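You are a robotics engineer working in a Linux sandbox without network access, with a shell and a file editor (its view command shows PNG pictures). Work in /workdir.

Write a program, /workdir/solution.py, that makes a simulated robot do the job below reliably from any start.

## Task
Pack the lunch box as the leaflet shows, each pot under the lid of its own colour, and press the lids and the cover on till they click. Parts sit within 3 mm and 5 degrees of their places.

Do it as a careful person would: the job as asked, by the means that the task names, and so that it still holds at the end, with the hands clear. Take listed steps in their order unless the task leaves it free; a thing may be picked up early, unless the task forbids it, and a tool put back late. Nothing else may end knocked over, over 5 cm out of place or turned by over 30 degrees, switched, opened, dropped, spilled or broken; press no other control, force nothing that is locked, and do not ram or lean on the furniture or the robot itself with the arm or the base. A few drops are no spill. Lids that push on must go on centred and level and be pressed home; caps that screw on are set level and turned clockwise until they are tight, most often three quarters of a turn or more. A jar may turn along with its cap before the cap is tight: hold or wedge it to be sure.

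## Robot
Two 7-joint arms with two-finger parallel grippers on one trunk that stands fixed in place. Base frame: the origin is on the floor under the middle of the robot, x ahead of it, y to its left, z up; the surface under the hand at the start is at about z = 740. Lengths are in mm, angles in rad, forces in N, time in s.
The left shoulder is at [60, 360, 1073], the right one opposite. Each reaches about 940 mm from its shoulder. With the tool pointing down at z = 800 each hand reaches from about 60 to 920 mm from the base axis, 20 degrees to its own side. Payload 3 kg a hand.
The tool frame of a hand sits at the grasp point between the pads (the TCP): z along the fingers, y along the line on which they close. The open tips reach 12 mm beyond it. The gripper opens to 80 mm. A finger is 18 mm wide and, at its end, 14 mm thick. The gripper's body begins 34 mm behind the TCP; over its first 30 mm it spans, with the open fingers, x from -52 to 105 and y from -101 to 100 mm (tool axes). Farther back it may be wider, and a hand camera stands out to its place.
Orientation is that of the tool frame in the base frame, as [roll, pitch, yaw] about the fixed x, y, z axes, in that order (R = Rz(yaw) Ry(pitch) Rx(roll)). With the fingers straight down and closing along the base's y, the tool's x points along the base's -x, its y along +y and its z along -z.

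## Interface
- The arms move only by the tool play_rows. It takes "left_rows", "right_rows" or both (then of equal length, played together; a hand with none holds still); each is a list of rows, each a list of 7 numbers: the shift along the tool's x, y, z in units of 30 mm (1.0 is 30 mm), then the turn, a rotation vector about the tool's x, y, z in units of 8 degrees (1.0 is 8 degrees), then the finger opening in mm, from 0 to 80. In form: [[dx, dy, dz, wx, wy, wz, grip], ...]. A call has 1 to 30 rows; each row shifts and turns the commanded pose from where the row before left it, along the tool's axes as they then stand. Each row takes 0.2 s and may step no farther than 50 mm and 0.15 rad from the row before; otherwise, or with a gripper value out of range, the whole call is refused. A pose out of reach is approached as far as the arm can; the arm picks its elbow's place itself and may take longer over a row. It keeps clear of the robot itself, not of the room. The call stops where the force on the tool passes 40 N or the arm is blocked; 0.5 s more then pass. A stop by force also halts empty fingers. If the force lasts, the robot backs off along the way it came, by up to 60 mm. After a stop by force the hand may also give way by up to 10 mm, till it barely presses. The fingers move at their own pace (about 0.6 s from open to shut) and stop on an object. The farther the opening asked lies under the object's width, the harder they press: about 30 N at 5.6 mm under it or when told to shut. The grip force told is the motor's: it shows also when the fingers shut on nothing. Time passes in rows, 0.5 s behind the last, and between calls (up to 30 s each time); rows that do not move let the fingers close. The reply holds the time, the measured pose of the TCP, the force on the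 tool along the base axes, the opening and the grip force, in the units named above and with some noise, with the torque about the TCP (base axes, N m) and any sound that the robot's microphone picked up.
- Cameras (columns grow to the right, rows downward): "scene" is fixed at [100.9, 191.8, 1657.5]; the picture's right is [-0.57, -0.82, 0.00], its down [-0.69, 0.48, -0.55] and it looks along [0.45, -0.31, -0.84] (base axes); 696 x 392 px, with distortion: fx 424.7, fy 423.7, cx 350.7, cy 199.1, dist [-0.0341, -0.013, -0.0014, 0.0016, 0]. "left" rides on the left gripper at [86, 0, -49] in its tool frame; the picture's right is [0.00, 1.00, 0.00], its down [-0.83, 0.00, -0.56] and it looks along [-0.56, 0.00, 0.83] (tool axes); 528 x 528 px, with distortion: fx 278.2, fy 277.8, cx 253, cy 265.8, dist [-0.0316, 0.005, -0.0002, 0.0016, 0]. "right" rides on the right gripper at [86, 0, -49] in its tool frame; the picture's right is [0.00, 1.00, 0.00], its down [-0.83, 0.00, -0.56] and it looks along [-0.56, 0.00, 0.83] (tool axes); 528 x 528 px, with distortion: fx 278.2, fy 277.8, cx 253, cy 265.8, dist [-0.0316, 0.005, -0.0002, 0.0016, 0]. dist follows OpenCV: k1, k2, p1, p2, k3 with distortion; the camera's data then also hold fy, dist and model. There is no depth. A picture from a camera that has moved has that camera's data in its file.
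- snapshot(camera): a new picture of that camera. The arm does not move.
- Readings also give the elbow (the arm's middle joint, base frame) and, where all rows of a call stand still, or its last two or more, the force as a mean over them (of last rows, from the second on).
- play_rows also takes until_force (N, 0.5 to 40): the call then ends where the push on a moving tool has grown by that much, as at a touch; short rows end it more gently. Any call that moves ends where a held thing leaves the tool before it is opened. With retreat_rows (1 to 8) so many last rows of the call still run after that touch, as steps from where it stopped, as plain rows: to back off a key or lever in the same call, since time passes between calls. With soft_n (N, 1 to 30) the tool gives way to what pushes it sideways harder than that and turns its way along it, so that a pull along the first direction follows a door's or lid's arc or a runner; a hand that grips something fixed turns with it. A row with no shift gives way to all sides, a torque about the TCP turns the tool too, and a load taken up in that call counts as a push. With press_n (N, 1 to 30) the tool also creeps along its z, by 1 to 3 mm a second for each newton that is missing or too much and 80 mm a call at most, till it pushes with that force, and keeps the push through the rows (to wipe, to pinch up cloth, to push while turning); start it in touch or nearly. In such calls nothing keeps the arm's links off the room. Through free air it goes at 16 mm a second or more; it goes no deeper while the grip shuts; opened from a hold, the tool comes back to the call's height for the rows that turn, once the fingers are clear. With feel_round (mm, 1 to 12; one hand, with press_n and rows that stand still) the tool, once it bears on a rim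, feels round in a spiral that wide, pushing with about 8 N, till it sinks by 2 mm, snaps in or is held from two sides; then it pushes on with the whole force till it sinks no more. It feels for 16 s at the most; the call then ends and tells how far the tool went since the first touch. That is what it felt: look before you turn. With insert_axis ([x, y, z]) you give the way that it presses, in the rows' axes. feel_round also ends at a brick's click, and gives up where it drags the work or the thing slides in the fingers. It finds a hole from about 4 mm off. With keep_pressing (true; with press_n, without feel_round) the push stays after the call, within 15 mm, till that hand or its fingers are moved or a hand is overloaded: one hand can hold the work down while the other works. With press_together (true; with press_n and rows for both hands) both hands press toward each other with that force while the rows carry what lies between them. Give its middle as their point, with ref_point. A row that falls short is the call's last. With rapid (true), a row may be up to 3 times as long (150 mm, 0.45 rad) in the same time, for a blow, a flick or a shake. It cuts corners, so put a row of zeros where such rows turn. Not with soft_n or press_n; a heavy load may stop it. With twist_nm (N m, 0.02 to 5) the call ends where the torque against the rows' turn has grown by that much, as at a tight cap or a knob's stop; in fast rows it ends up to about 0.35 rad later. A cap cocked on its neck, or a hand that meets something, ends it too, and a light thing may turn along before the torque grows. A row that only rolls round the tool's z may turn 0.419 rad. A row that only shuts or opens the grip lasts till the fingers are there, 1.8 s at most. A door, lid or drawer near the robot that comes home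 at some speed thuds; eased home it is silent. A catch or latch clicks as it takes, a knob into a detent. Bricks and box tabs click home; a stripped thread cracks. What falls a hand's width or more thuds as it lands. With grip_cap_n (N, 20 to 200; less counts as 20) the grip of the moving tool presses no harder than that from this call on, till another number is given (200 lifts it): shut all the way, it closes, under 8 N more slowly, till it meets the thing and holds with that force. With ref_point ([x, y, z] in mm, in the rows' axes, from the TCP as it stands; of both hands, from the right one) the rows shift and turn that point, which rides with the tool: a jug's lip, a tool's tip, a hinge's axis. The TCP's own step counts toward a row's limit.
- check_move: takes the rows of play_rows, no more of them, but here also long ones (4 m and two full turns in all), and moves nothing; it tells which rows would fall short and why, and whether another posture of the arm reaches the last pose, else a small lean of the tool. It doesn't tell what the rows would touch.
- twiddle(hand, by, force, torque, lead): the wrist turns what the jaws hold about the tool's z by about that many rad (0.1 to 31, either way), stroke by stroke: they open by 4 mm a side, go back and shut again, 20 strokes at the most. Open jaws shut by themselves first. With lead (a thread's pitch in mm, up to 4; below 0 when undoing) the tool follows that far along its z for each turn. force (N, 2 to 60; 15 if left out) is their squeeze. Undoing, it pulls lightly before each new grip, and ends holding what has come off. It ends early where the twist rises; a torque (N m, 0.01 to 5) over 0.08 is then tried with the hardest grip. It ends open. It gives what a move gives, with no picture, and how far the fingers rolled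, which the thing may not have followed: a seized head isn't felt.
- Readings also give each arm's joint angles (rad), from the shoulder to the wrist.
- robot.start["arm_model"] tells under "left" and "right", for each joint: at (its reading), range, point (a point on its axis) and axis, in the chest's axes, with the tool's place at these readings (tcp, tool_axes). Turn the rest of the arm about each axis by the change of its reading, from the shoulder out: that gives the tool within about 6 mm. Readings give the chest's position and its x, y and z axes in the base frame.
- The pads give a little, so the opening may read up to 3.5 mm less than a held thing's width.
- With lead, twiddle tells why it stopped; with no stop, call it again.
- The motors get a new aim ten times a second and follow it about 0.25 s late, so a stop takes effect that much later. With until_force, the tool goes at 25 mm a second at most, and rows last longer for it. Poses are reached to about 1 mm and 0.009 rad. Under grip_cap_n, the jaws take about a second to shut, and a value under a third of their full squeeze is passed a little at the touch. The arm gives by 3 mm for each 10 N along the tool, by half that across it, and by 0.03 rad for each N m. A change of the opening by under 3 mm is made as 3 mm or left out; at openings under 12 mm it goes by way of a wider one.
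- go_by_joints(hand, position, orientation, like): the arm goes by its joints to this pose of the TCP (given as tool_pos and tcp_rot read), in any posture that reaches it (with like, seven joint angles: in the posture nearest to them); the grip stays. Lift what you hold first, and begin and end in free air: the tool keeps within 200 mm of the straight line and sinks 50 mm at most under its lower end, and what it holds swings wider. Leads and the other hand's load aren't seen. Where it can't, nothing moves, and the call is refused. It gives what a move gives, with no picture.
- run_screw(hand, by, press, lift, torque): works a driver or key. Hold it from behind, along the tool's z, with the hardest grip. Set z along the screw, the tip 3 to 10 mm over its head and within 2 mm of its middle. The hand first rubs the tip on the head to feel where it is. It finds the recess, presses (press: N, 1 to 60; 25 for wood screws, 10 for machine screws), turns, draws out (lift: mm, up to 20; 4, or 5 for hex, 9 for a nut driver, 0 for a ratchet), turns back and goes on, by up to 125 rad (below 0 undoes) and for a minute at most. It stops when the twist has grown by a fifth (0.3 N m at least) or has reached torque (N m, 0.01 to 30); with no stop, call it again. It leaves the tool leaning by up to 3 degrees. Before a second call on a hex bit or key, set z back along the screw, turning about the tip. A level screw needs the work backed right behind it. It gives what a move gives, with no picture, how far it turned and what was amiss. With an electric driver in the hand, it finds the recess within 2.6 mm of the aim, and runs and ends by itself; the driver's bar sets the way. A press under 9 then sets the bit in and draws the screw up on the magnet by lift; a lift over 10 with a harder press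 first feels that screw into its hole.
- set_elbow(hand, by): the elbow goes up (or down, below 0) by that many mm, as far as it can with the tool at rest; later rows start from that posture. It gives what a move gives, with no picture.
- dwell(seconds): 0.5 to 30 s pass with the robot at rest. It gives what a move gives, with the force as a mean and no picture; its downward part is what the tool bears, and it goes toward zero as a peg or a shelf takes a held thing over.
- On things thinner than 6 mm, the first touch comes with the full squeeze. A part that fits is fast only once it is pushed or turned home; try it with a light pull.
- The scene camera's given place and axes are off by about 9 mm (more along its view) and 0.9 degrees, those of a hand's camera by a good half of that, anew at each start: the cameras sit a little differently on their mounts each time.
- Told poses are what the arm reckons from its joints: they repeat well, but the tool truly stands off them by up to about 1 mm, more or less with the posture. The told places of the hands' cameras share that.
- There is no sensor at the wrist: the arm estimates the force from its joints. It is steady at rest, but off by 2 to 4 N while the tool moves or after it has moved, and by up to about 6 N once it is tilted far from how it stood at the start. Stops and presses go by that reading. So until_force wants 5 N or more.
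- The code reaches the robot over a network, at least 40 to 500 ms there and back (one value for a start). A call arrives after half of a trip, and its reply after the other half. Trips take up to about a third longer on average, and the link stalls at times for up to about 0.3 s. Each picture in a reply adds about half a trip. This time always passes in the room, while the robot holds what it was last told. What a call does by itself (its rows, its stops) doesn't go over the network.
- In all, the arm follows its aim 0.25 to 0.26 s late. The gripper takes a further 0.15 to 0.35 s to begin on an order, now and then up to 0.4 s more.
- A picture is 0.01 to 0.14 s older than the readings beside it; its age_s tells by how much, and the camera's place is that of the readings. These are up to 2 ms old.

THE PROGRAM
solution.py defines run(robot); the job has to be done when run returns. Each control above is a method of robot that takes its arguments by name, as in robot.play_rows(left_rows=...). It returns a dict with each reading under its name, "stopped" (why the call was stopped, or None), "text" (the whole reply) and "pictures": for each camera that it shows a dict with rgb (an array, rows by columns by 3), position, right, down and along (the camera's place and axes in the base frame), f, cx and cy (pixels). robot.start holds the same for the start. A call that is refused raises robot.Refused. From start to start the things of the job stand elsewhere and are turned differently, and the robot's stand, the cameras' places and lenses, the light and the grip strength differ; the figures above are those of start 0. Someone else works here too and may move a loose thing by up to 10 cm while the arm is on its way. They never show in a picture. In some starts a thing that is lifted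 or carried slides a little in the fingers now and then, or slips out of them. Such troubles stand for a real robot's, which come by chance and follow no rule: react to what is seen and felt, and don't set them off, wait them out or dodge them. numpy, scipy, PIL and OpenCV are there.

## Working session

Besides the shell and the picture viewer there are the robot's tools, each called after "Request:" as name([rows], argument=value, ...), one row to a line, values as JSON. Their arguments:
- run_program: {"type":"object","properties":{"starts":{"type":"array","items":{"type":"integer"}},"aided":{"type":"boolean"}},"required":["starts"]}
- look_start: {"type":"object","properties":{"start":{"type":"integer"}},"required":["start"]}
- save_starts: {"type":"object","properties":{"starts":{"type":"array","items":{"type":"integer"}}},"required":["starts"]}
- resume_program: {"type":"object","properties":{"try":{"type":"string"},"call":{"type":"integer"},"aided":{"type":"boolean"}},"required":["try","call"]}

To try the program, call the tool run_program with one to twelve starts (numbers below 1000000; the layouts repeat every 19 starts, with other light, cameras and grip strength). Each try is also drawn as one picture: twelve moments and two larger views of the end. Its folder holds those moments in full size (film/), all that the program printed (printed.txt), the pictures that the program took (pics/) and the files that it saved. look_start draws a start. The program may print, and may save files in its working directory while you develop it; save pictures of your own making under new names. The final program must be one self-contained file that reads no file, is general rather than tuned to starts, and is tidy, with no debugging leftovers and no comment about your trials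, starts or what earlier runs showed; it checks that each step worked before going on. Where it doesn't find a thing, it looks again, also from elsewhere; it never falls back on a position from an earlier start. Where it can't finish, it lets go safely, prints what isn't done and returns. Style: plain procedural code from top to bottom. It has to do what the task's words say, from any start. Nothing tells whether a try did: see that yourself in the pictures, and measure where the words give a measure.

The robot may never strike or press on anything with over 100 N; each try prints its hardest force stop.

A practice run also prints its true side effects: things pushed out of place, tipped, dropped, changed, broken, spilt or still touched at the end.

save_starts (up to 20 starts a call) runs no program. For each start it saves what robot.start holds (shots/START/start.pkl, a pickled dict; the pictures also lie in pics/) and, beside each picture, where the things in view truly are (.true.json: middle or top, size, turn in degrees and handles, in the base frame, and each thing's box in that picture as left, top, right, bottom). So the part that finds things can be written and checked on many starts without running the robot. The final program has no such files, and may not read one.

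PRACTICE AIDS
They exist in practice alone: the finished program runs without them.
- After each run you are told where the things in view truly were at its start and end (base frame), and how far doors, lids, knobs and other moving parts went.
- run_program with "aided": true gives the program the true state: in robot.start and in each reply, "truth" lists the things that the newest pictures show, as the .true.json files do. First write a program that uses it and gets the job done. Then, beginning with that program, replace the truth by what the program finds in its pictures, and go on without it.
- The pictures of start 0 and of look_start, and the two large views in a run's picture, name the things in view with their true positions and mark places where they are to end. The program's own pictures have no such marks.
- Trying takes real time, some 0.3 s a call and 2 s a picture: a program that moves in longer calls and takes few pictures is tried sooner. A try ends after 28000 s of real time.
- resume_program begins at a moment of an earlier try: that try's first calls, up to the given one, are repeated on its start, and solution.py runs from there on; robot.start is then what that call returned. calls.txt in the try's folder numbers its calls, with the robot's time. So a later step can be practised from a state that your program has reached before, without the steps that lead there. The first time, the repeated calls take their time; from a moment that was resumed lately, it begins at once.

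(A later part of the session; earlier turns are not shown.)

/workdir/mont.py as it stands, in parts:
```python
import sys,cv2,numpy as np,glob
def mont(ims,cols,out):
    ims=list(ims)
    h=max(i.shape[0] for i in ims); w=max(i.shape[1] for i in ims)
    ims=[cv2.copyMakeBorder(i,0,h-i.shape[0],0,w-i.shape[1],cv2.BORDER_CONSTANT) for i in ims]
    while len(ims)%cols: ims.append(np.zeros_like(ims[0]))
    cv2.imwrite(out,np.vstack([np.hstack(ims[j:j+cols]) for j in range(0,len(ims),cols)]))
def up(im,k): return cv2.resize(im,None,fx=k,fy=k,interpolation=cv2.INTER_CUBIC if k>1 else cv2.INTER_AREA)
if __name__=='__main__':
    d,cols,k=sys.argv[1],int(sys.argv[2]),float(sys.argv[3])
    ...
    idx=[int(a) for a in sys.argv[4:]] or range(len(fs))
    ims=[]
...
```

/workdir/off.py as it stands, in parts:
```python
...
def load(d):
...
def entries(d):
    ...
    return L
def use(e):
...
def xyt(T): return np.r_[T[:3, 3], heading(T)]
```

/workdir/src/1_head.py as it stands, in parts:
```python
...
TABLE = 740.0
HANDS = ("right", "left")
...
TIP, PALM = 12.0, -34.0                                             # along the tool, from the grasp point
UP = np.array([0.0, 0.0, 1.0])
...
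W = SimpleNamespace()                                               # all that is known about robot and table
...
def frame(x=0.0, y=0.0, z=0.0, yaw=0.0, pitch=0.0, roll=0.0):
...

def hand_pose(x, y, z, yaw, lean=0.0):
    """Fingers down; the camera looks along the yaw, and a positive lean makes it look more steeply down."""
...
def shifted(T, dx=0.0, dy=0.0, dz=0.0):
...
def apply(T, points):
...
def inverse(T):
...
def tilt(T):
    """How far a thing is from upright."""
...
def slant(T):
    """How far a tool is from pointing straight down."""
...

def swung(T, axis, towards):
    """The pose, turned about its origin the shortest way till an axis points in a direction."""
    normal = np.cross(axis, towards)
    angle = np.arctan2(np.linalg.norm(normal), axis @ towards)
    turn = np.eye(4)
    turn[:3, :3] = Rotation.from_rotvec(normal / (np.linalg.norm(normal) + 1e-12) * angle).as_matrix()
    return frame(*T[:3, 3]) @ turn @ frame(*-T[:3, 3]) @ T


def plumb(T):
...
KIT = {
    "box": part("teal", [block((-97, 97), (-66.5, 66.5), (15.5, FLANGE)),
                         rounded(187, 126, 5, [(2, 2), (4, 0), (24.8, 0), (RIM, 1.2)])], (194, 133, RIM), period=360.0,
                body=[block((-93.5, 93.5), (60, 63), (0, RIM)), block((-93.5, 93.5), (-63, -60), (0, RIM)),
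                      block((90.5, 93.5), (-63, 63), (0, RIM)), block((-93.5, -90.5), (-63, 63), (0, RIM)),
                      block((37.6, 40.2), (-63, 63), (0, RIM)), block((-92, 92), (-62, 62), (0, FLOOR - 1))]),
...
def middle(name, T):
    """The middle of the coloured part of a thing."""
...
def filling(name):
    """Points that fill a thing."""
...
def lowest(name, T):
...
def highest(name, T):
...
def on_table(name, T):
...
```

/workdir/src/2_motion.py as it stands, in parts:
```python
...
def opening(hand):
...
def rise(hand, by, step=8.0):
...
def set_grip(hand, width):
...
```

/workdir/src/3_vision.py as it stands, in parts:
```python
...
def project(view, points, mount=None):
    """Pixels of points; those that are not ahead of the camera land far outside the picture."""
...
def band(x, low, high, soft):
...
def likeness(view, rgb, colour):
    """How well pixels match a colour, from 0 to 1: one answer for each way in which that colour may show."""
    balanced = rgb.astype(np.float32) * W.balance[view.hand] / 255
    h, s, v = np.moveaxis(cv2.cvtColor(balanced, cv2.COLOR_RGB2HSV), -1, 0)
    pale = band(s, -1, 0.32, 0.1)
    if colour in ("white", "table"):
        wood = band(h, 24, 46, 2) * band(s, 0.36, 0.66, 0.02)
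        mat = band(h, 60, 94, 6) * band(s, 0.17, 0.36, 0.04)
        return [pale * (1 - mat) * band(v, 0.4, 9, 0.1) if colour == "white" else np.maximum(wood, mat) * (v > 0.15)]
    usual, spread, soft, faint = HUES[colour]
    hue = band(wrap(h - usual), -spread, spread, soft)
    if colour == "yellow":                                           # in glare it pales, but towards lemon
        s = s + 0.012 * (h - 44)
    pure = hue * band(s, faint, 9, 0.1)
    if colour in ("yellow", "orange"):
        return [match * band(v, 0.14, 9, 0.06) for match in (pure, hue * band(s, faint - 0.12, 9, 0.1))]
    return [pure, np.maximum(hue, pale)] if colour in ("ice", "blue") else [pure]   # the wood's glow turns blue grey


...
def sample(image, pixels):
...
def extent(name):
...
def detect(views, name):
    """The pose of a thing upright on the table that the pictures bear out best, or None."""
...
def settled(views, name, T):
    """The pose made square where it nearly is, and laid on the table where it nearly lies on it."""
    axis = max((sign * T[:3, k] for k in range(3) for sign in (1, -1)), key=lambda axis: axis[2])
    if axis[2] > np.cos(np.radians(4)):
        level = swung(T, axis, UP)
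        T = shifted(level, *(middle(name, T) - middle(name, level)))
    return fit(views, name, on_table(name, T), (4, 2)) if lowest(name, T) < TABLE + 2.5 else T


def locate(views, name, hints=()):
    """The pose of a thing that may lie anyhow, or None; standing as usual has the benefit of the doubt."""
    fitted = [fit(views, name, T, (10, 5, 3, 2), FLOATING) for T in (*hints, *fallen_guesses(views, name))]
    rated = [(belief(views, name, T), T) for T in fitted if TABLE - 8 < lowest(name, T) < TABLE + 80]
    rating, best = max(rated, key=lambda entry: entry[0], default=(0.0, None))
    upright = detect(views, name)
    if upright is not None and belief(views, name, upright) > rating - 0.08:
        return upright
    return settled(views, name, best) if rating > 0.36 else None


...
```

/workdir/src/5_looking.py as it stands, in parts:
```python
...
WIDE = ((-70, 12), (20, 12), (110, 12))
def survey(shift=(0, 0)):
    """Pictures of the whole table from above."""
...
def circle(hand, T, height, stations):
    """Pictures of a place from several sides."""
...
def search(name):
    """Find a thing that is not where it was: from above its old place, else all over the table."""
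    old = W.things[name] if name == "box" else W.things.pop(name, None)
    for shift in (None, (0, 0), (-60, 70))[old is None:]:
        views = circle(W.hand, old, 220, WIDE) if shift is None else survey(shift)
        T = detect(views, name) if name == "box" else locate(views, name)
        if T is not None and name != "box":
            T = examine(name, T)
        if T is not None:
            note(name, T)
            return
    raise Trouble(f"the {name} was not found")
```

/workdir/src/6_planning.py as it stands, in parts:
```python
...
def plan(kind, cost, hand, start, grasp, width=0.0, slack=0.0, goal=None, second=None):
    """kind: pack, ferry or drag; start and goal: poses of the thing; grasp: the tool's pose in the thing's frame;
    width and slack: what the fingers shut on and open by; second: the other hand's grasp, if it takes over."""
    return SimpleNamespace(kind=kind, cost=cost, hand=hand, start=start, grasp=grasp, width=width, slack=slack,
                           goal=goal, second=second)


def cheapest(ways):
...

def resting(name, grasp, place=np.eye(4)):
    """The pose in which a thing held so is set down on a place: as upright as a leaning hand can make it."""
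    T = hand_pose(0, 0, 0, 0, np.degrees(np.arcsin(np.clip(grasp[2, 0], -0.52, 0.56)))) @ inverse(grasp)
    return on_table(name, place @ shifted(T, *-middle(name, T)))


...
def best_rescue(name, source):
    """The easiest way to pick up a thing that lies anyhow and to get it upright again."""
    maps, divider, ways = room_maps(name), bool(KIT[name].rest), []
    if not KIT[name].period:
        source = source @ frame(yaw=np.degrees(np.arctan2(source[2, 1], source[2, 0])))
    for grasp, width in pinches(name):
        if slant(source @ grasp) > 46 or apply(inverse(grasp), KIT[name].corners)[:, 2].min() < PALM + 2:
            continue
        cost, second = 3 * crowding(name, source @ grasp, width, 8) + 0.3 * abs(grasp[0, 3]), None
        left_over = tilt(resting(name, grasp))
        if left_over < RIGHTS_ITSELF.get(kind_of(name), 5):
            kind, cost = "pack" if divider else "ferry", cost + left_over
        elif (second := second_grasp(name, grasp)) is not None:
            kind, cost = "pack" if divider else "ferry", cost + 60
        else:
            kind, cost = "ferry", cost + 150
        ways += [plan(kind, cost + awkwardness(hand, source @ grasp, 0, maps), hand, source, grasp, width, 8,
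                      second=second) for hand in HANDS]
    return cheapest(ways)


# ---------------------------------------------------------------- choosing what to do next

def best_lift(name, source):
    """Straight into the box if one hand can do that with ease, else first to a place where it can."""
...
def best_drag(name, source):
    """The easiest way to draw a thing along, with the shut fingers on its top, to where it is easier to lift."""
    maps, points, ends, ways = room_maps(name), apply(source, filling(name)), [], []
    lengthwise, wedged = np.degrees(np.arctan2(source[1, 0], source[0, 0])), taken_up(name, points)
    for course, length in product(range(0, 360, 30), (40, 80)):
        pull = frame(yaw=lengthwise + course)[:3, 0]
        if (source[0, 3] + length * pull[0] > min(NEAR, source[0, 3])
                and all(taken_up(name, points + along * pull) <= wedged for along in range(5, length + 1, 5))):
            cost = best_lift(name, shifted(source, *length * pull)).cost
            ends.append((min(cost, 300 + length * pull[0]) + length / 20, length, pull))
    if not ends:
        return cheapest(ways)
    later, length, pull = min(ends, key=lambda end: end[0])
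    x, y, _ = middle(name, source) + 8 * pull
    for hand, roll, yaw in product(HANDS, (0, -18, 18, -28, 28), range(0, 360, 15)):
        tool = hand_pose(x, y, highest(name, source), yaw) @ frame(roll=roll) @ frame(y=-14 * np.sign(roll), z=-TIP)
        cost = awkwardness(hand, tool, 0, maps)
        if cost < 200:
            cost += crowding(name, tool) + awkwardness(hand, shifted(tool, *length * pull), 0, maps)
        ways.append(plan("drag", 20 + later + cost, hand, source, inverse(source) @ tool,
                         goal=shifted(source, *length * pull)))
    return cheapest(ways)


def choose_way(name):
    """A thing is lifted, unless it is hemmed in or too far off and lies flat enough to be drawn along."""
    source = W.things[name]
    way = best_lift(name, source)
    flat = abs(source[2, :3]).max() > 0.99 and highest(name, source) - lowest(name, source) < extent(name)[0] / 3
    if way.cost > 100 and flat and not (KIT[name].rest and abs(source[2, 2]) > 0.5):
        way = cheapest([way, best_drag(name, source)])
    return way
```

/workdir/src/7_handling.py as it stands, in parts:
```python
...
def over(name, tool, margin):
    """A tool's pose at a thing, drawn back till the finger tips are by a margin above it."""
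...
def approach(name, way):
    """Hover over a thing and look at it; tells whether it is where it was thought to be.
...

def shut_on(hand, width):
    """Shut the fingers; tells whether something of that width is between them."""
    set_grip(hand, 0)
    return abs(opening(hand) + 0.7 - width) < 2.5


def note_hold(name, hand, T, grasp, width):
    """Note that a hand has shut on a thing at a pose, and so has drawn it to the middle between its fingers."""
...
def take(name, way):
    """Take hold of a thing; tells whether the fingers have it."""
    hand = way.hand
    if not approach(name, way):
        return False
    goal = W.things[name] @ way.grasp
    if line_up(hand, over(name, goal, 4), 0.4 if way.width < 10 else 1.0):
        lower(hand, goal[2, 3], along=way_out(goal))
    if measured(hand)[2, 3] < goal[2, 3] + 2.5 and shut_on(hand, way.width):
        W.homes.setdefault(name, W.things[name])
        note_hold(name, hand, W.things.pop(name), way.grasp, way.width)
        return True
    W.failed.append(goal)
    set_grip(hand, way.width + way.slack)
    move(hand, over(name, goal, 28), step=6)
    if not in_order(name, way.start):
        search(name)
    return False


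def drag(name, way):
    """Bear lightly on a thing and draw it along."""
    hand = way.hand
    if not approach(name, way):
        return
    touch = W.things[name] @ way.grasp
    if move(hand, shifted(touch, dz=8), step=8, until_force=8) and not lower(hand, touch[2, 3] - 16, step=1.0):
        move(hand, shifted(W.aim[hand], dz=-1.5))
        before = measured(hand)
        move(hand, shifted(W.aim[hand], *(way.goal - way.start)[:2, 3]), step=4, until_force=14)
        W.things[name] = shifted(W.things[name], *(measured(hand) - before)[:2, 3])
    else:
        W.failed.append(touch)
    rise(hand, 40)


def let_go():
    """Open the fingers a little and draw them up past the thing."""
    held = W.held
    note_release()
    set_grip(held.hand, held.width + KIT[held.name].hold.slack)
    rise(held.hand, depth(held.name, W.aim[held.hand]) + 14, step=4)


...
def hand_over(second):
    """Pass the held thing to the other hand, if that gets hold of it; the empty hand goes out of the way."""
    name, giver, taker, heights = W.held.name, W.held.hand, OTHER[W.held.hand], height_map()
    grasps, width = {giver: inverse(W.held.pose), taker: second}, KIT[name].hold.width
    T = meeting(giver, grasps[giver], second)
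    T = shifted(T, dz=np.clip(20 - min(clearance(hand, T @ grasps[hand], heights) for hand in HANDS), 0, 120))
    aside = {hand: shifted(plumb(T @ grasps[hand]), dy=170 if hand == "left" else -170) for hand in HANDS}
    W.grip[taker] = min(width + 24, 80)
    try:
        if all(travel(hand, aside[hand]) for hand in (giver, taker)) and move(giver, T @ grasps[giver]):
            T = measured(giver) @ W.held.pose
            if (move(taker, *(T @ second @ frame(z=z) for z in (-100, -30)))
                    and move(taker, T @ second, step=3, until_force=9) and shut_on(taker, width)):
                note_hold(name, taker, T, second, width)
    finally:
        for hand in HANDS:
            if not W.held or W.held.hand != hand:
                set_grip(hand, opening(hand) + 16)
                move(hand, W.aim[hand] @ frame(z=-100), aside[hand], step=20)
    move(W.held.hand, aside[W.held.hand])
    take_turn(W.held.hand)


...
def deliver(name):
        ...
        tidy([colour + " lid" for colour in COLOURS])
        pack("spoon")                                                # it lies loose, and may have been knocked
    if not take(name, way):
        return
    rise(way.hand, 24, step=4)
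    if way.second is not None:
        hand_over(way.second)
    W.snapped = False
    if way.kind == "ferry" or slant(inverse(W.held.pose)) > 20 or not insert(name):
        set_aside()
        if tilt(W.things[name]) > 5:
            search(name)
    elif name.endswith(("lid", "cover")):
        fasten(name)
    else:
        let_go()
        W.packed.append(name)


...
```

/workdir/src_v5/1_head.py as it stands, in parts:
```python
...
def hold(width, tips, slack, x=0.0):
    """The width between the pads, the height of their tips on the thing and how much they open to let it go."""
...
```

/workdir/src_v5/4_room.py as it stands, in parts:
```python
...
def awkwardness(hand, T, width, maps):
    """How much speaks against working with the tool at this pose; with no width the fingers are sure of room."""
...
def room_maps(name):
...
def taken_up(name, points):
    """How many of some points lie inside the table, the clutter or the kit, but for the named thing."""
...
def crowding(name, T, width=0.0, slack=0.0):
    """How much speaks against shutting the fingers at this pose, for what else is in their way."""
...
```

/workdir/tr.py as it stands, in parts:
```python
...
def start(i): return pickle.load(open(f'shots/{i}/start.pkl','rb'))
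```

View /workdir/view/a.png

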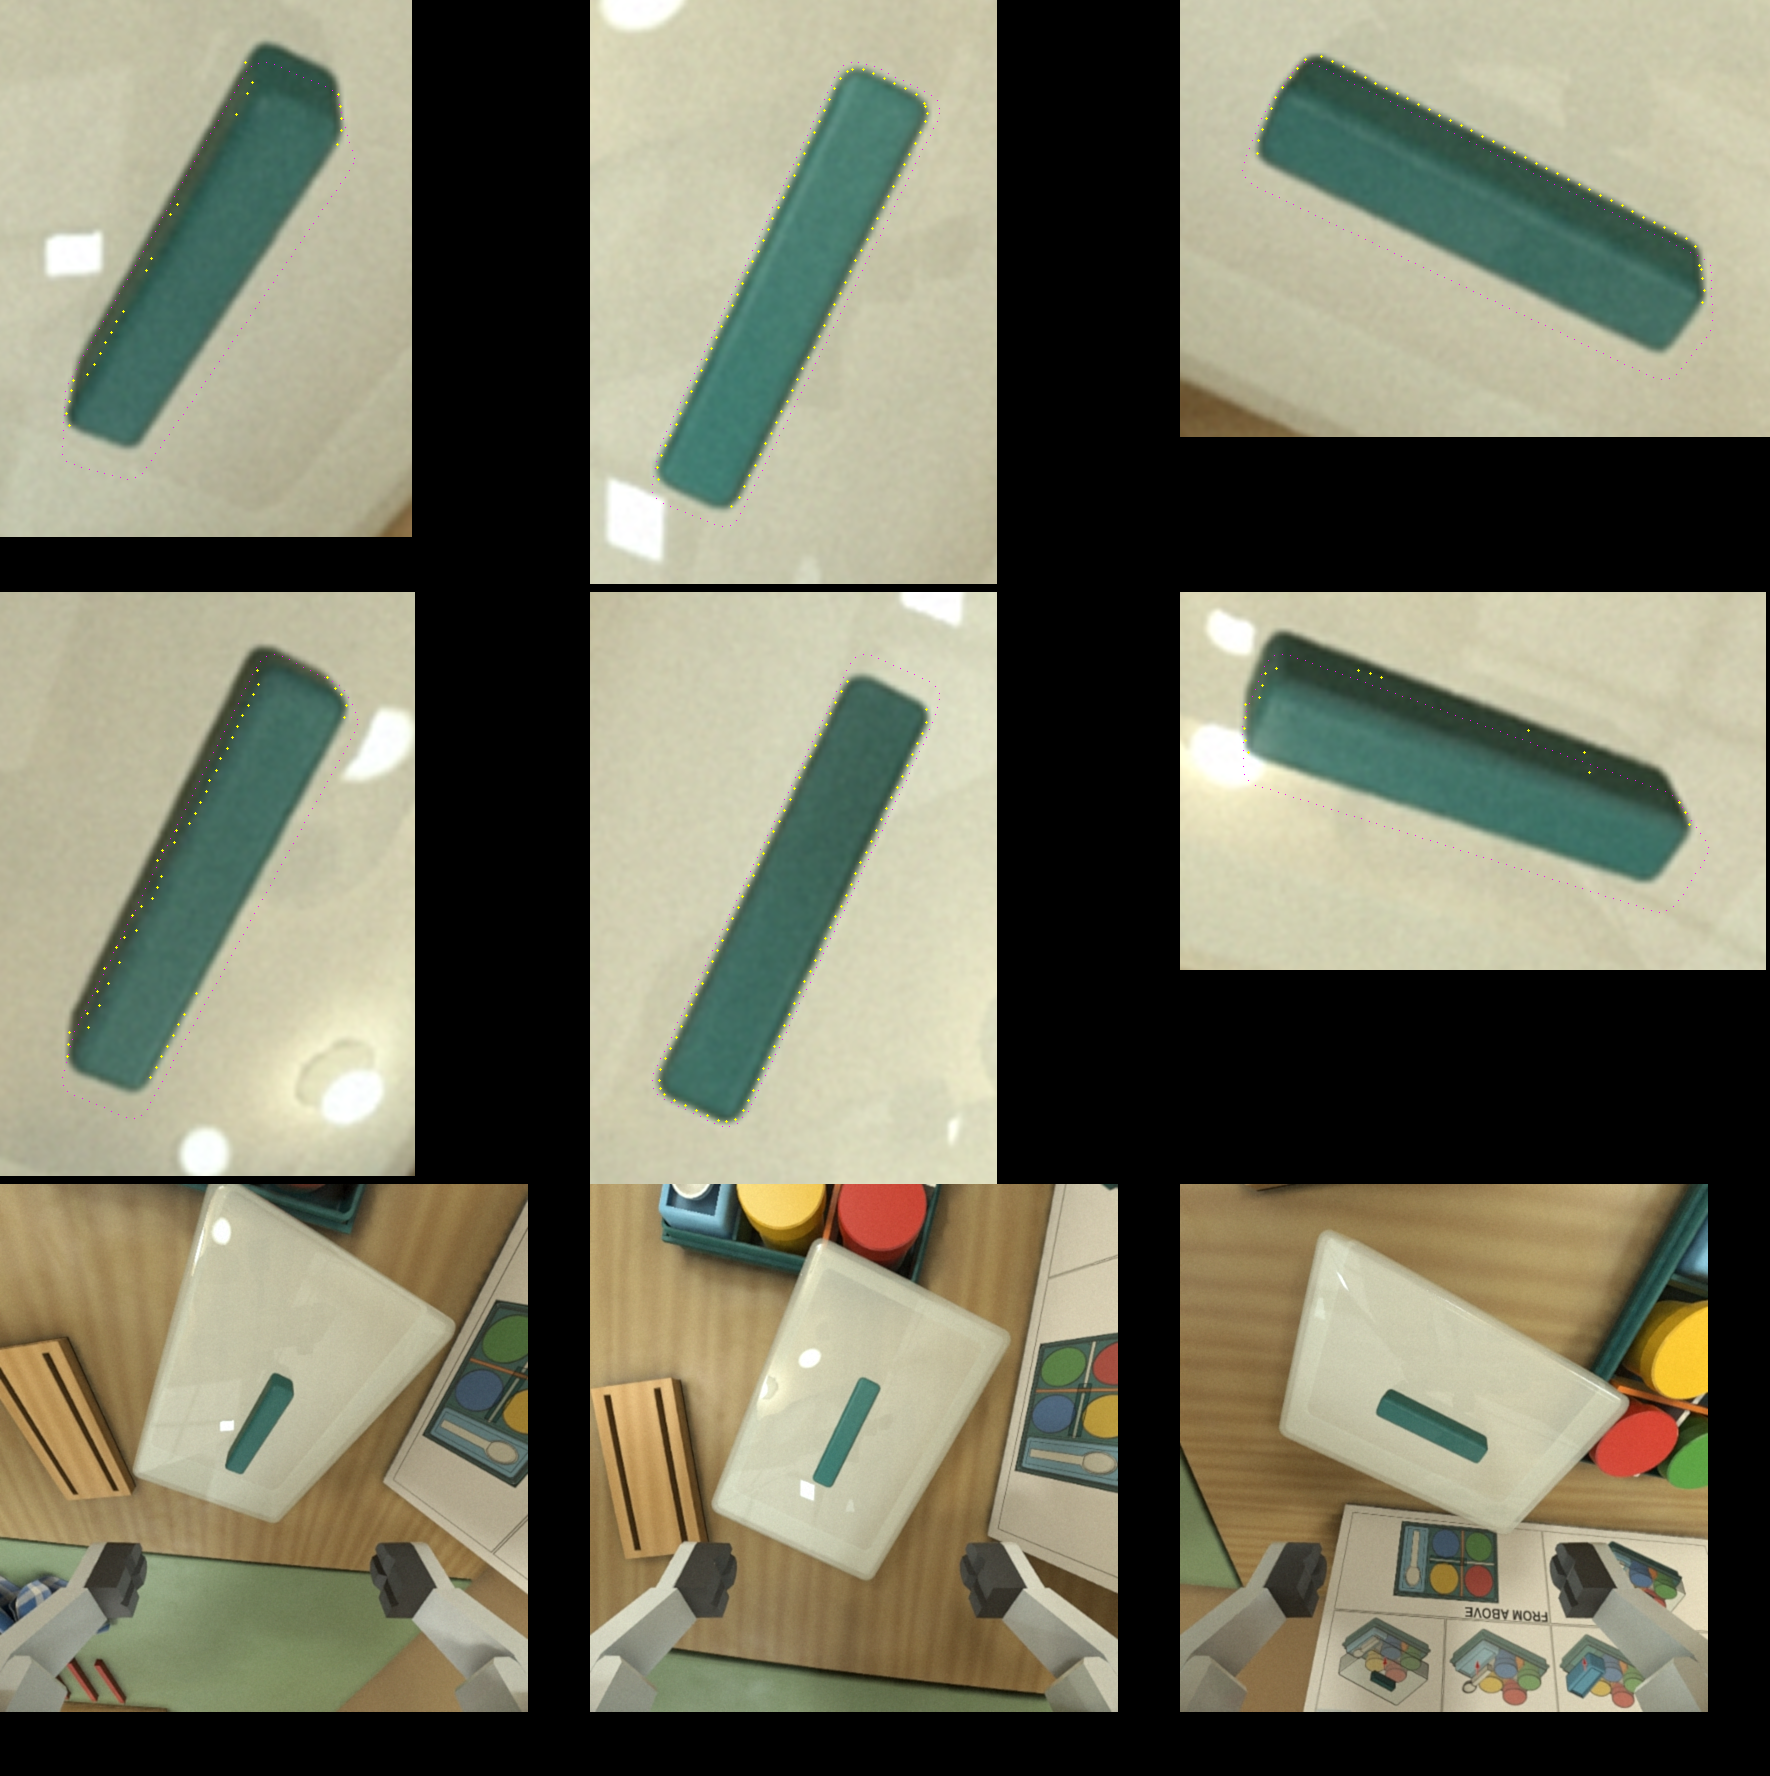

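```bash
cd /workdir && rm -rf src_v6 && cp -r src src_v6 && cat > t51.py <<'EOF'
from off import *
for d in sorted(glob.glob('runs/025_*'))+['runs/026_start117']:
    L=entries(d)
    es=[e for e in L if 'spoon' in e['state']['packed'] and 'cover' not in e['state']['packed'] and 'look_at_box' in e['tag']]
    e=es[-1]; v=use(e)
    def hs(name,pts):
        p=project(v,apply(W.things[name],pts)); rgb=sample(v.rgb.astype(np.float32),p[None])*W.balance[v.hand]/255
        h,s,val=cv2.cvtColor(rgb.astype(np.float32),cv2.COLOR_RGB2HSV)[0].T
        return 'h %s s %s'%(np.percentile(h,[10,50,90]).round(),np.percentile(s,[10,50,90]).round(2))
    print(d[-3:], 'spoon',hs('spoon',[(x,y,12) for x in range(-45,12,3) for y in(-4,0,4)]),'| rim',hs('ice pack',[(x,y,34) for x in range(-45,45,3) for y in(-19,19)]),'| div',hs('white divider',[(x,0,32) for x in range(-55,55,3)]))
EOF
python3 t51.py
```

```text
100 spoon h [37. 39. 41.] s [0.19 0.2  0.22] | rim h [176. 192. 195.] s [0.19 0.29 0.36] | div h [ 33.  97. 217.] s [0.25 0.53 0.59]
101 spoon h [38. 39. 41.] s [0.17 0.19 0.23] | rim h [182. 193. 195.] s [0.23 0.32 0.35] | div h [ 32.  40. 217.] s [0.22 0.27 0.58]
102 spoon h [41. 43. 44.] s [0.17 0.18 0.18] | rim h [193. 195. 196.] s [0.31 0.36 0.38] | div h [ 6. 39. 43.] s [0.18 0.26 0.76]
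103 spoon h [41. 42. 48.] s [0.09 0.12 0.14] | rim h [195. 196. 197.] s [0.28 0.33 0.35] | div h [ 6. 37. 42.] s [0.19 0.63 0.8 ]
104 spoon h [41. 42. 43.] s [0.17 0.19 0.22] | rim h [186. 191. 194.] s [0.25 0.3  0.33] | div h [ 6. 41. 43.] s [0.19 0.58 0.82]
105 spoon h [39. 41. 43.] s [0.14 0.15 0.16] | rim h [147. 197. 199.] s [0.21 0.33 0.41] | div h [ 37.  52. 218.] s [0.17 0.25 0.55]
106 spoon h [38. 40. 43.] s [0.12 0.15 0.19] | rim h [190. 197. 198.] s [0.27 0.33 0.35] | div h [ 32.  37. 218.] s [0.2  0.24 0.57]
107 spoon h [38. 40. 43.] s [0.16 0.18 0.19] | rim h [185. 196. 198.] s [0.22 0.37 0.41] | div h [ 34.  99. 217.] s [0.2  0.53 0.57]
108 spoon h [41. 43. 45.] s [0.15 0.18 0.2 ] | rim h [147. 191. 197.] s [0.22 0.27 0.35] | div h [ 38. 100. 217.] s [0.19 0.4  0.5 ]
109 spoon h [39. 41. 44.] s [0.17 0.18 0.18] | rim h [192. 194. 195.] s [0.27 0.33 0.36] | div h [ 37. 101. 219.] s [0.18 0.41 0.52]
110 spoon h [37. 39. 42.] s [0.14 0.16 0.2 ] | rim h [194. 196. 198.] s [0.29 0.32 0.36] | div h [ 7. 37. 43.] s [0.19 0.55 0.82]
111 spoon h [38. 40. 41.] s [0.16 0.18 0.19] | rim h [192. 195. 196.] s [0.25 0.3  0.36] | div h [ 36. 100. 218.] s [0.19 0.52 0.55]
117 spoon h [39. 41. 46.] s [0.1  0.14 0.16] | rim h [ 43. 190. 204.] s [0.17 0.22 0.47] | div h [33. 39. 94.] s [0.15 0.23 0.53]
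```

```bash
cd /workdir && python3 - <<'EOF'
import re
def sub(f, a, b):
    s = open(f).read(); assert s.count(a) == 1, (f, a, s.count(a)); open(f, 'w').write(s.replace(a, b))
v = 'src/3_vision.py'
sub(v, '''        return [pale * (1 - mat) * band(v, 0.4, 9, 0.1) if colour == "white" else np.maximum(wood, mat) * (v > 0.15)]
''', '''        white, bluish = pale * (1 - mat) * band(v, 0.4, 9, 0.1), band(h, 150, 260, 20) * band(s, 0.1, 9, 0.06)
        return [white, white * (1 - bluish)] if colour == "white" else [np.maximum(wood, mat) * (v > 0.15)]
''')
sub(v, '''    """The pose made square where it nearly is, and laid on the table where it nearly lies on it."""
    axis = max((sign * T[:3, k] for k in range(3) for sign in (1, -1)), key=lambda axis: axis[2])
    if axis[2] > np.cos(np.radians(4)):
        level = swung(T, axis, UP)
        T = shifted(level, *(middle(name, T) - middle(name, level)))
    return''', '''    """A pose that is nearly square is made so, and then laid on the table if it nearly lies on it."""
    if leaning(T):
        return T
    level = swung(T, max((sign * T[:3, k] for k in range(3) for sign in (1, -1)), key=lambda axis: axis[2]), UP)
    T = shifted(level, *(middle(name, T) - middle(name, level)))
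    return''')
sub(v, 'if TABLE - 8 < lowest(name, T) < TABLE + 80]', 'if TABLE - 12 < lowest(name, T) < TABLE + 80]')
sub('src/1_head.py', '''def swung(T, axis, towards):''', '''def leaning(T):
    """Whether a thing rests on none of its faces."""
    return abs(T[2, :3]).max() < np.cos(np.radians(4))


def swung(T, axis, towards):''')
l = 'src/5_looking.py'
sub(l, '''    for shift in (None, (0, 0), (-60, 70))[old is None:]:
        views = circle(W.hand, old, 220, WIDE) if shift is None else survey(shift)
        T = detect(views, name) if name == "box" else locate(views, name)
''', '''    for shift in (None, (0, 0), (-60, 70))[old is None:]:
        views = circle(W.hand, old, 220, WIDE) if shift is None else survey(shift)
        T = detect(views, name) if name == "box" else locate(views, name, [old] if shift is None else [])
''')
p = 'src/6_planning.py'
sub(p, '''kind: pack, ferry or drag; start and goal: poses of the thing; grasp: the tool's pose in the thing's frame;
    width and slack: what the fingers shut on and open by; second: the other hand's grasp, if it takes over."""''',
'''kind: pack, ferry, scoop or drag; start and goal: poses of the thing; grasp: the tool's pose in its frame;
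    width and slack: what the fingers shut on and open by; second: the other hand's grasp, if it takes over."""''')
sub(p, '''# ---------------------------------------------------------------- choosing what to do next
''', '''def best_scoop(name, source):
    """The easiest way to pick up a long thing that leans sideways: by two of its edges, with the fingers level."""
    maps, width, height, ways = room_maps(name), KIT[name].hold.width, KIT[name].size[2], []
    roll, end = np.arctan2(source[2, 1], source[2, 2]), extent(name)[0] / 2 - 11
    sin, cos = abs(np.sin(roll)), abs(np.cos(roll))
    across = width * cos + height * sin
    tips = -min(abs(width * sin - height * cos) / 2 + 4, (width * sin + height * cos) / 2)
    for x, side in product(np.linspace(-end, KIT[name].hold.x if name == "spoon" else end, 5), (0, 180)):
        square_on = source @ frame(x, 0, height / 2, roll=-np.degrees(roll)) @ hand_pose(0, 0, tips, side)
        for tool in (square_on @ frame(z=-TIP), plumb(square_on) @ frame(z=-TIP)):
            grasp = inverse(source) @ tool
            if slant(tool) < 46 and spares_palm(name, grasp):
                cost = 170 + 3 * crowding(name, tool, across, 8) + 0.3 * abs(x)
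                ways += [plan("scoop", cost + awkwardness(hand, tool, 0, maps), hand, source, grasp, across, 8)
                         for hand in HANDS]
    return cheapest(ways)


# ---------------------------------------------------------------- choosing what to do next
''')
sub(p, '''        if slant(source @ grasp) > 46 or apply(inverse(grasp), KIT[name].corners)[:, 2].min() < PALM + 2:
''', '''        if slant(source @ grasp) > 46 or not spares_palm(name, grasp):
''')
sub(p, '''def resting(name, grasp, place=np.eye(4)):''', '''def spares_palm(name, grasp):
    return apply(inverse(grasp), KIT[name].corners)[:, 2].min() > PALM + 2


def resting(name, grasp, place=np.eye(4)):''')
sub(p, '''    x, y, _ = middle(name, source) + 8 * pull
    for hand, roll, yaw in product(HANDS, (0, -18, 18, -28, 28), range(0, 360, 15)):
        tool = hand_pose(x, y, highest(name, source), yaw) @ frame(roll=roll) @ frame(y=-14 * np.sign(roll), z=-TIP)
''', '''    x, y, _ = middle(name, source) + 8 * pull
    top = points[np.linalg.norm(points[:, :2] - (x, y), axis=1) < 15, 2].max() + 1
    for hand, roll, yaw in product(HANDS, (0, -18, 18, -28, 28), range(0, 360, 15)):
        tool = hand_pose(x, y, top, yaw) @ frame(roll=roll) @ frame(y=-14 * np.sign(roll), z=-TIP)
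''')
sub(p, '''    """A thing is lifted, unless it is hemmed in or too far off and lies flat enough to be drawn along."""
    source = W.things[name]
    way = best_lift(name, source)
    flat = abs(source[2, :3]).max() > 0.99 and highest(name, source) - lowest(name, source) < extent(name)[0] / 3
    if way.cost > 100 and flat and not (KIT[name].rest and abs(source[2, 2]) > 0.5):
        way = cheapest([way, best_drag(name, source)])
    return way''', '''    """A thing is lifted, unless it is hemmed in or too far off and can be drawn along without falling over."""
    source = W.things[name]
    way = best_lift(name, source)
    if leaning(source) and KIT[name].period and name != "cover":
        way = cheapest([way, best_scoop(name, source)])
    low = highest(name, source) - lowest(name, source) < extent(name)[0] / 3
    on_edge = KIT[name].rest and abs(source[2, 2]) > 0.5
    if way.cost > 100 and low and not on_edge or way.cost > 300 and leaning(source):
        way = cheapest([way, best_drag(name, source)])
    return way''')
h = 'src/7_handling.py'
sub(h, '''def shut_on(hand, width):
    """Shut the fingers; tells whether something of that width is between them."""
    set_grip(hand, 0)
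    return abs(opening(hand) + 0.7 - width) < 2.5
''', '''def shut_on(hand, least, most):
    """Shut the fingers; tells whether something of about such a width is between them."""
    set_grip(hand, 0)
    return least - 2.5 < opening(hand) + 0.7 < most + 2.5
''')
sub(h, '''    hand = way.hand
    if not approach(name, way):
        return False
    goal''', '''    hand, least, most = way.hand, way.width, way.width
    if way.kind == "scoop":                                          # it may turn between the pads
        least, most = min(KIT[name].hold.width, KIT[name].size[2]), way.width + 4
    if not approach(name, way):
        return False
    goal''')
sub(h, '''and shut_on(hand, way.width):
        W.homes.setdefault(name, W.things[name])
        note_hold(name, hand, W.things.pop(name), way.grasp, way.width)''', '''and shut_on(hand, least, most):
        W.homes.setdefault(name, W.things[name])
        note_hold(name, hand, W.things.pop(name), way.grasp, least)''')
sub(h, 'and shut_on(taker, width)):', 'and shut_on(taker, width, width)):')
sub(h, '''        W.failed.append(touch)
    rise(hand, 40)
''', '''        W.failed.append(touch)
    rise(hand, 40)
    if leaning(way.start):
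        search(name)
''')
sub(h, 'set_grip(held.hand, held.width + KIT[held.name].hold.slack)', 'set_grip(held.hand, max(held.width, opening(held.hand)) + KIT[held.name].hold.slack)')
sub(h, 'if way.kind == "ferry" or slant', 'if way.kind != "pack" or slant')
sub(h, '''        if tilt(W.things[name]) > 5:
            search(name)''', '''        if way.kind == "scoop" or tilt(W.things[name]) > 5:
            search(name)''')
EOF
cat t42.py; python3 t48.py 2>&1 | tail -12 | cut -c1-200
```

```text
from off import *
def desc(name,w,t0):
    print(name,w.kind,w.hand,'cost %.0f'%w.cost,'w',w.width, None if w.grasp is None else ('tool',xyt(w.start@w.grasp).round(),'slant %.0f/%.0f'%(slant(w.grasp),slant(w.start@w.grasp))),'PASS' if w.second is not None else '','%.1fs'%(time.time()-t0),flush=True)
for d,i,n in (('023_start77',55,'green pot'),('023_start83',43,'green pot'),('023_start81',47,'blue pot'),('023_start90',78,'green lid'),('023_start86',43,'green pot'),('021_start41',31,'white divider')):
    L=entries('runs/'+d); W.clutter=pickle.load(open('runs/'+d+'/states.pkl','rb'))[1]
    use(L[i]); W.failed=[]; t0=time.time(); desc(n,choose_way(n),t0)
[ 485.46 -103.25  758.59 -123.9 ] 41.25908676487986 [ 496.96 -105.8   757.67 -107.04] 24.921647159051084 0.26459143968871596
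[ 496.03 -103.55  766.74  -40.48] 76.11792391459922 [494.5  -91.84 771.7  -53.42] 62.90782785401216 0.15384615384615385
[ 493.63  -95.23  772.24 -111.05] 144.80145669910215 [ 489.    -86.15  778.17 -106.61] 163.35941084947413 0.18846153846153846
[483.18 -98.05 770.84 145.07] 99.04291943035231 [485.64 -89.15 772.64  98.22] 128.29541561694117 0.09316770186335403
[ 512.3  -115.88  759.19   96.58] 29.18375625894053 [ 503.73 -111.73  750.91   99.81] 43.290658068535606 0.32954545454545453
[ 508.67 -120.58  764.07 -151.13] 104.47140409718223 [ 501.63 -120.72  765.47 -123.25] 97.44251439257967 0.0
[ 515.3  -124.94  769.89   85.3 ] 155.16046541740002 [ 516.58 -120.57  779.89   70.22] 143.056234141187 0.33886255924170616
[ 521.18 -120.93  766.4   -14.88] 92.48173871349914 [ 522.24 -117.87  770.46   84.92] 80.24096068697023 0.4281914893617022
[[  -0.28    0.96   -0.    495.96]
 [  -0.96   -0.28    0.   -122.99]
 [   0.      0.      1.    773.06]
 [   0.      0.      0.      1.  ]]
```

```bash
cd /workdir && cat > t52.py <<'EOF'
from off import *
def desc(name,w,t0):
    print(name,w.kind,w.hand,'cost %.0f'%w.cost,'w %.1f'%w.width, None if w.grasp is None else ('tool',xyt(w.start@w.grasp).round(),'x %.0f slant %.0f/%.0f'%(w.grasp[0,3],slant(w.grasp),slant(w.start@w.grasp)), 'tip z %.1f'%(apply(w.start@w.grasp,(0,0,TIP))[2]-TABLE)),'PASS' if w.second is not None else '', (w.goal-w.start)[:2,3] if w.kind=='drag' else '','%.1fs'%(time.time()-t0),flush=True)
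if __name__=='__main__':
  for d,i,n in (('026_start113',73,'white divider'),('026_start119',94,'orange divider'),('026_start120',114,'spoon'),('026_start122',104,'ice pack')):
    L=entries('runs/'+d); W.clutter=pickle.load(open('runs/'+d+'/states.pkl','rb'))[1]
    use(L[i]); W.failed=[]; W.held=None
    for f in (best_lift,best_scoop,best_drag):
        t0=time.time(); desc(n,f(n,W.things[n]),t0)
    t0=time.time(); desc('=> '+n,choose_way(n),t0)
EOF
python3 t52.py; python3 t42.py
```

```text
white divider ferry right cost 360 w 32.0 ('tool', array([ 580., -269.,  767.,  142.]), 'x -0 slant 90/31', 'tip z 16.5')   0.0s
white divider scoop right cost 179 w 29.8 ('tool', array([ 566., -250.,  757.,  138.]), 'x 25 slant 61/0', 'tip z 5.2')   0.0s
white divider pack None cost inf w 0.0 None   0.0s
=> white divider scoop right cost 179 w 29.8 ('tool', array([ 566., -250.,  757.,  138.]), 'x 25 slant 61/0', 'tip z 5.2')   0.1s
orange divider pack left cost 920 w 32.0 ('tool', array([ 585., -100.,  758.,  -38.]), 'x -48 slant 90/27', 'tip z 7.1') PASS  0.0s
orange divider scoop right cost 178 w 30.4 ('tool', array([ 639., -148.,  752.,  142.]), 'x 24 slant 117/0', 'tip z 0.1')   0.0s
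orange divider drag right cost 291 w 0.0 ('tool', array([ 614., -128.,  770.,   75.]), 'x -8 slant 117/0', 'tip z 17.7')  [-31.41  24.76] 0.3s
=> orange divider scoop right cost 178 w 30.4 ('tool', array([ 639., -148.,  752.,  142.]), 'x 24 slant 117/0', 'tip z 0.1')   0.4s
spoon pack None cost inf w 0.0 None   0.0s
spoon scoop right cost 174 w 17.0 ('tool', array([552., -67., 774.,  -2.]), 'x -6 slant 53/0', 'tip z 21.6')   0.1s
spoon drag left cost 244 w 0.0 ('tool', array([553., -67., 794., -90.]), 'x 5 slant 53/0', 'tip z 41.6')  [-79.93   3.31] 0.5s
=> spoon scoop right cost 174 w 17.0 ('tool', array([552., -67., 774.,  -2.]), 'x -6 slant 53/0', 'tip z 21.6')   0.1s
ice pack ferry right cost inf w 47.0 ('tool', array([ 707., -163.,  784.,   83.]), 'x -0 slant 0/38', 'tip z 34.3')   0.0s
ice pack scoop right cost 459 w 58.0 ('tool', array([ 688., -208.,  773.,   83.]), 'x -47 slant 38/0', 'tip z 21.3')   0.1s
ice pack drag right cost 327 w 0.0 ('tool', array([ 694., -154.,  806.,   60.]), 'x 8 slant 38/0', 'tip z 53.9')  [ 4.72 39.72] 0.8s
=> ice pack drag right cost 327 w 0.0 ('tool', array([ 694., -154.,  806.,   60.]), 'x 8 slant 38/0', 'tip z 53.9')  [ 4.72 39.72] 0.9s
green pot ferry right cost 157 w 42 ('tool', array([635., -56., 792.,  74.]), 'slant 90/0')  0.4s
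green pot ferry right cost 46 w 49 ('tool', array([706.,  18., 769., 179.]), 'slant 50/40')  0.4s
blue pot ferry left cost 17 w 49 ('tool', array([626., -25., 789.,  -7.]), 'slant 30/31')  0.6s
green lid ferry left cost 0 w 55.5 ('tool', array([ 559., -105.,  803.,  -85.]), 'slant 0/0')  0.6s
green pot ferry left cost 60 w 49 ('tool', array([ 541., -167.,  760.,  -93.]), 'slant 180/0') PASS 0.5s
white divider drag right cost 98 w 0.0 ('tool', array([ 504., -238.,  756.,   60.]), 'slant 90/0')  0.3s
```

```bash
cd /workdir && python3 - <<'EOF'
def sub(f, a, b):
    s = open(f).read(); assert s.count(a) == 1, (f, a, s.count(a)); open(f, 'w').write(s.replace(a, b))
v = 'src/3_vision.py'
sub(v, '''    level = swung(T, max((sign * T[:3, k] for k in range(3) for sign in (1, -1)), key=lambda axis: axis[2]), UP)
    T = shifted(level, *(middle(name, T) - middle(name, level)))
''', '''    T = squared(name, T)
''')
with open('src/1_head.py', 'a') as f:
    f.write('''

def squared(name, T):
    """The pose, turned about the thing's middle onto the nearest of its faces."""
    level = swung(T, max((sign * T[:3, k] for k in range(3) for sign in (1, -1)), key=lambda axis: axis[2]), UP)
    return shifted(level, *(middle(name, T) - middle(name, level)))
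''')
p = 'src/6_planning.py'
sub(p, '''    for course, length in product(range(0, 360, 30), (40, 80)):
        pull = frame(yaw=lengthwise + course)[:3, 0]
''', '''    lying = on_table(name, squared(name, source)) if leaning(source) else source
    for course, length in product(range(0, 360, 30), (40, 80)):
        pull = frame(yaw=lengthwise + course)[:3, 0]
''')
sub(p, '''            cost = best_lift(name, shifted(source, *length * pull)).cost
            ends.append((min(cost, 300 + length * pull[0]) + length / 20, length, pull))
''', '''            end = shifted(lying, *length * pull)
            cost = best_lift(name, end).cost + taken_up(name, apply(end, filling(name)))
            ends.append((min(cost, 300 + length * pull[0]) + length / 20, length, pull))
''')
sub(p, '''    low = highest(name, source) - lowest(name, source) < extent(name)[0] / 3
    on_edge = KIT[name].rest and abs(source[2, 2]) > 0.5
    if way.cost > 100 and low and not on_edge or way.cost > 300 and leaning(source):
''', '''    low = highest(name, source) - lowest(name, source) < extent(name)[0] / 3
    steady = low and not (KIT[name].rest and abs(source[2, 2]) > 0.5)
    if way.cost > 250 if leaning(source) else way.cost > 100 and steady:
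''')
EOF
python3 t52.py; python3 t42.py; tail -32 src/6_planning.py
```

```text
white divider ferry right cost 360 w 32.0 ('tool', array([ 580., -269.,  767.,  142.]), 'x -0 slant 90/31', 'tip z 16.5')   0.0s
white divider scoop right cost 179 w 29.8 ('tool', array([ 566., -250.,  757.,  138.]), 'x 25 slant 61/0', 'tip z 5.2')   0.0s
white divider pack None cost inf w 0.0 None   0.0s
=> white divider scoop right cost 179 w 29.8 ('tool', array([ 566., -250.,  757.,  138.]), 'x 25 slant 61/0', 'tip z 5.2')   0.0s
orange divider pack left cost 920 w 32.0 ('tool', array([ 585., -100.,  758.,  -38.]), 'x -48 slant 90/27', 'tip z 7.1') PASS  0.0s
orange divider scoop right cost 178 w 30.4 ('tool', array([ 639., -148.,  752.,  142.]), 'x 24 slant 117/0', 'tip z 0.1')   0.1s
orange divider drag right cost 99 w 0.0 ('tool', array([ 614., -128.,  770.,   75.]), 'x -8 slant 117/0', 'tip z 17.7')  [-31.41  24.76] 0.3s
=> orange divider scoop right cost 178 w 30.4 ('tool', array([ 639., -148.,  752.,  142.]), 'x 24 slant 117/0', 'tip z 0.1')   0.1s
spoon pack None cost inf w 0.0 None   0.0s
spoon scoop right cost 174 w 17.0 ('tool', array([552., -67., 774.,  -2.]), 'x -6 slant 53/0', 'tip z 21.6')   0.1s
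spoon drag right cost 174 w 0.0 ('tool', array([553., -67., 794.,  75.]), 'x 5 slant 53/0', 'tip z 41.6')  [-39.97   1.66] 0.6s
=> spoon scoop right cost 174 w 17.0 ('tool', array([552., -67., 774.,  -2.]), 'x -6 slant 53/0', 'tip z 21.6')   0.1s
ice pack ferry right cost inf w 47.0 ('tool', array([ 707., -163.,  784.,   83.]), 'x -0 slant 0/38', 'tip z 34.3')   0.0s
ice pack scoop right cost 459 w 58.0 ('tool', array([ 688., -208.,  773.,   83.]), 'x -47 slant 38/0', 'tip z 21.3')   0.1s
ice pack drag right cost 22 w 0.0 ('tool', array([ 701., -163.,  802.,   60.]), 'x 0 slant 38/0', 'tip z 50.4')  [39.72 -4.72] 1.4s
=> ice pack drag right cost 22 w 0.0 ('tool', array([ 701., -163.,  802.,   60.]), 'x 0 slant 38/0', 'tip z 50.4')  [39.72 -4.72] 1.5s
green pot ferry right cost 157 w 42 ('tool', array([635., -56., 792.,  74.]), 'slant 90/0')  0.4s
green pot ferry right cost 46 w 49 ('tool', array([706.,  18., 769., 179.]), 'slant 50/40')  0.4s
blue pot ferry left cost 17 w 49 ('tool', array([626., -25., 789.,  -7.]), 'slant 30/31')  0.7s
green lid ferry left cost 0 w 55.5 ('tool', array([ 559., -105.,  803.,  -85.]), 'slant 0/0')  0.7s
green pot ferry left cost 60 w 49 ('tool', array([ 541., -167.,  760.,  -93.]), 'slant 180/0') PASS 0.7s
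white divider drag right cost 98 w 0.0 ('tool', array([ 504., -238.,  756.,   60.]), 'slant 90/0')  0.4s
        pull = frame(yaw=lengthwise + course)[:3, 0]
        if (source[0, 3] + length * pull[0] > min(NEAR, source[0, 3])
                and all(taken_up(name, points + along * pull) <= wedged for along in range(5, length + 1, 5))):
            end = shifted(lying, *length * pull)
            cost = best_lift(name, end).cost + taken_up(name, apply(end, filling(name)))
            ends.append((min(cost, 300 + length * pull[0]) + length / 20, length, pull))
    if not ends:
        return cheapest(ways)
    later, length, pull = min(ends, key=lambda end: end[0])
    x, y, _ = middle(name, source) + 8 * pull
    top = points[np.linalg.norm(points[:, :2] - (x, y), axis=1) < 15, 2].max() + 1
    for hand, roll, yaw in product(HANDS, (0, -18, 18, -28, 28), range(0, 360, 15)):
        tool = hand_pose(x, y, top, yaw) @ frame(roll=roll) @ frame(y=-14 * np.sign(roll), z=-TIP)
        cost = awkwardness(hand, tool, 0, maps)
        if cost < 200:
            cost += crowding(name, tool) + awkwardness(hand, shifted(tool, *length * pull), 0, maps)
        ways.append(plan("drag", 20 + later + cost, hand, source, inverse(source) @ tool,
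                         goal=shifted(source, *length * pull)))
    return cheapest(ways)


def choose_way(name):
    """A thing is lifted, unless it is hemmed in or too far off and can be drawn along without falling over."""
    source = W.things[name]
    way = best_lift(name, source)
    if leaning(source) and KIT[name].period and name != "cover":
        way = cheapest([way, best_scoop(name, source)])
    low = highest(name, source) - lowest(name, source) < extent(name)[0] / 3
    steady = low and not (KIT[name].rest and abs(source[2, 2]) > 0.5)
    if way.cost > 250 if leaning(source) else way.cost > 100 and steady:
        way = cheapest([way, best_drag(name, source)])
    return way
```

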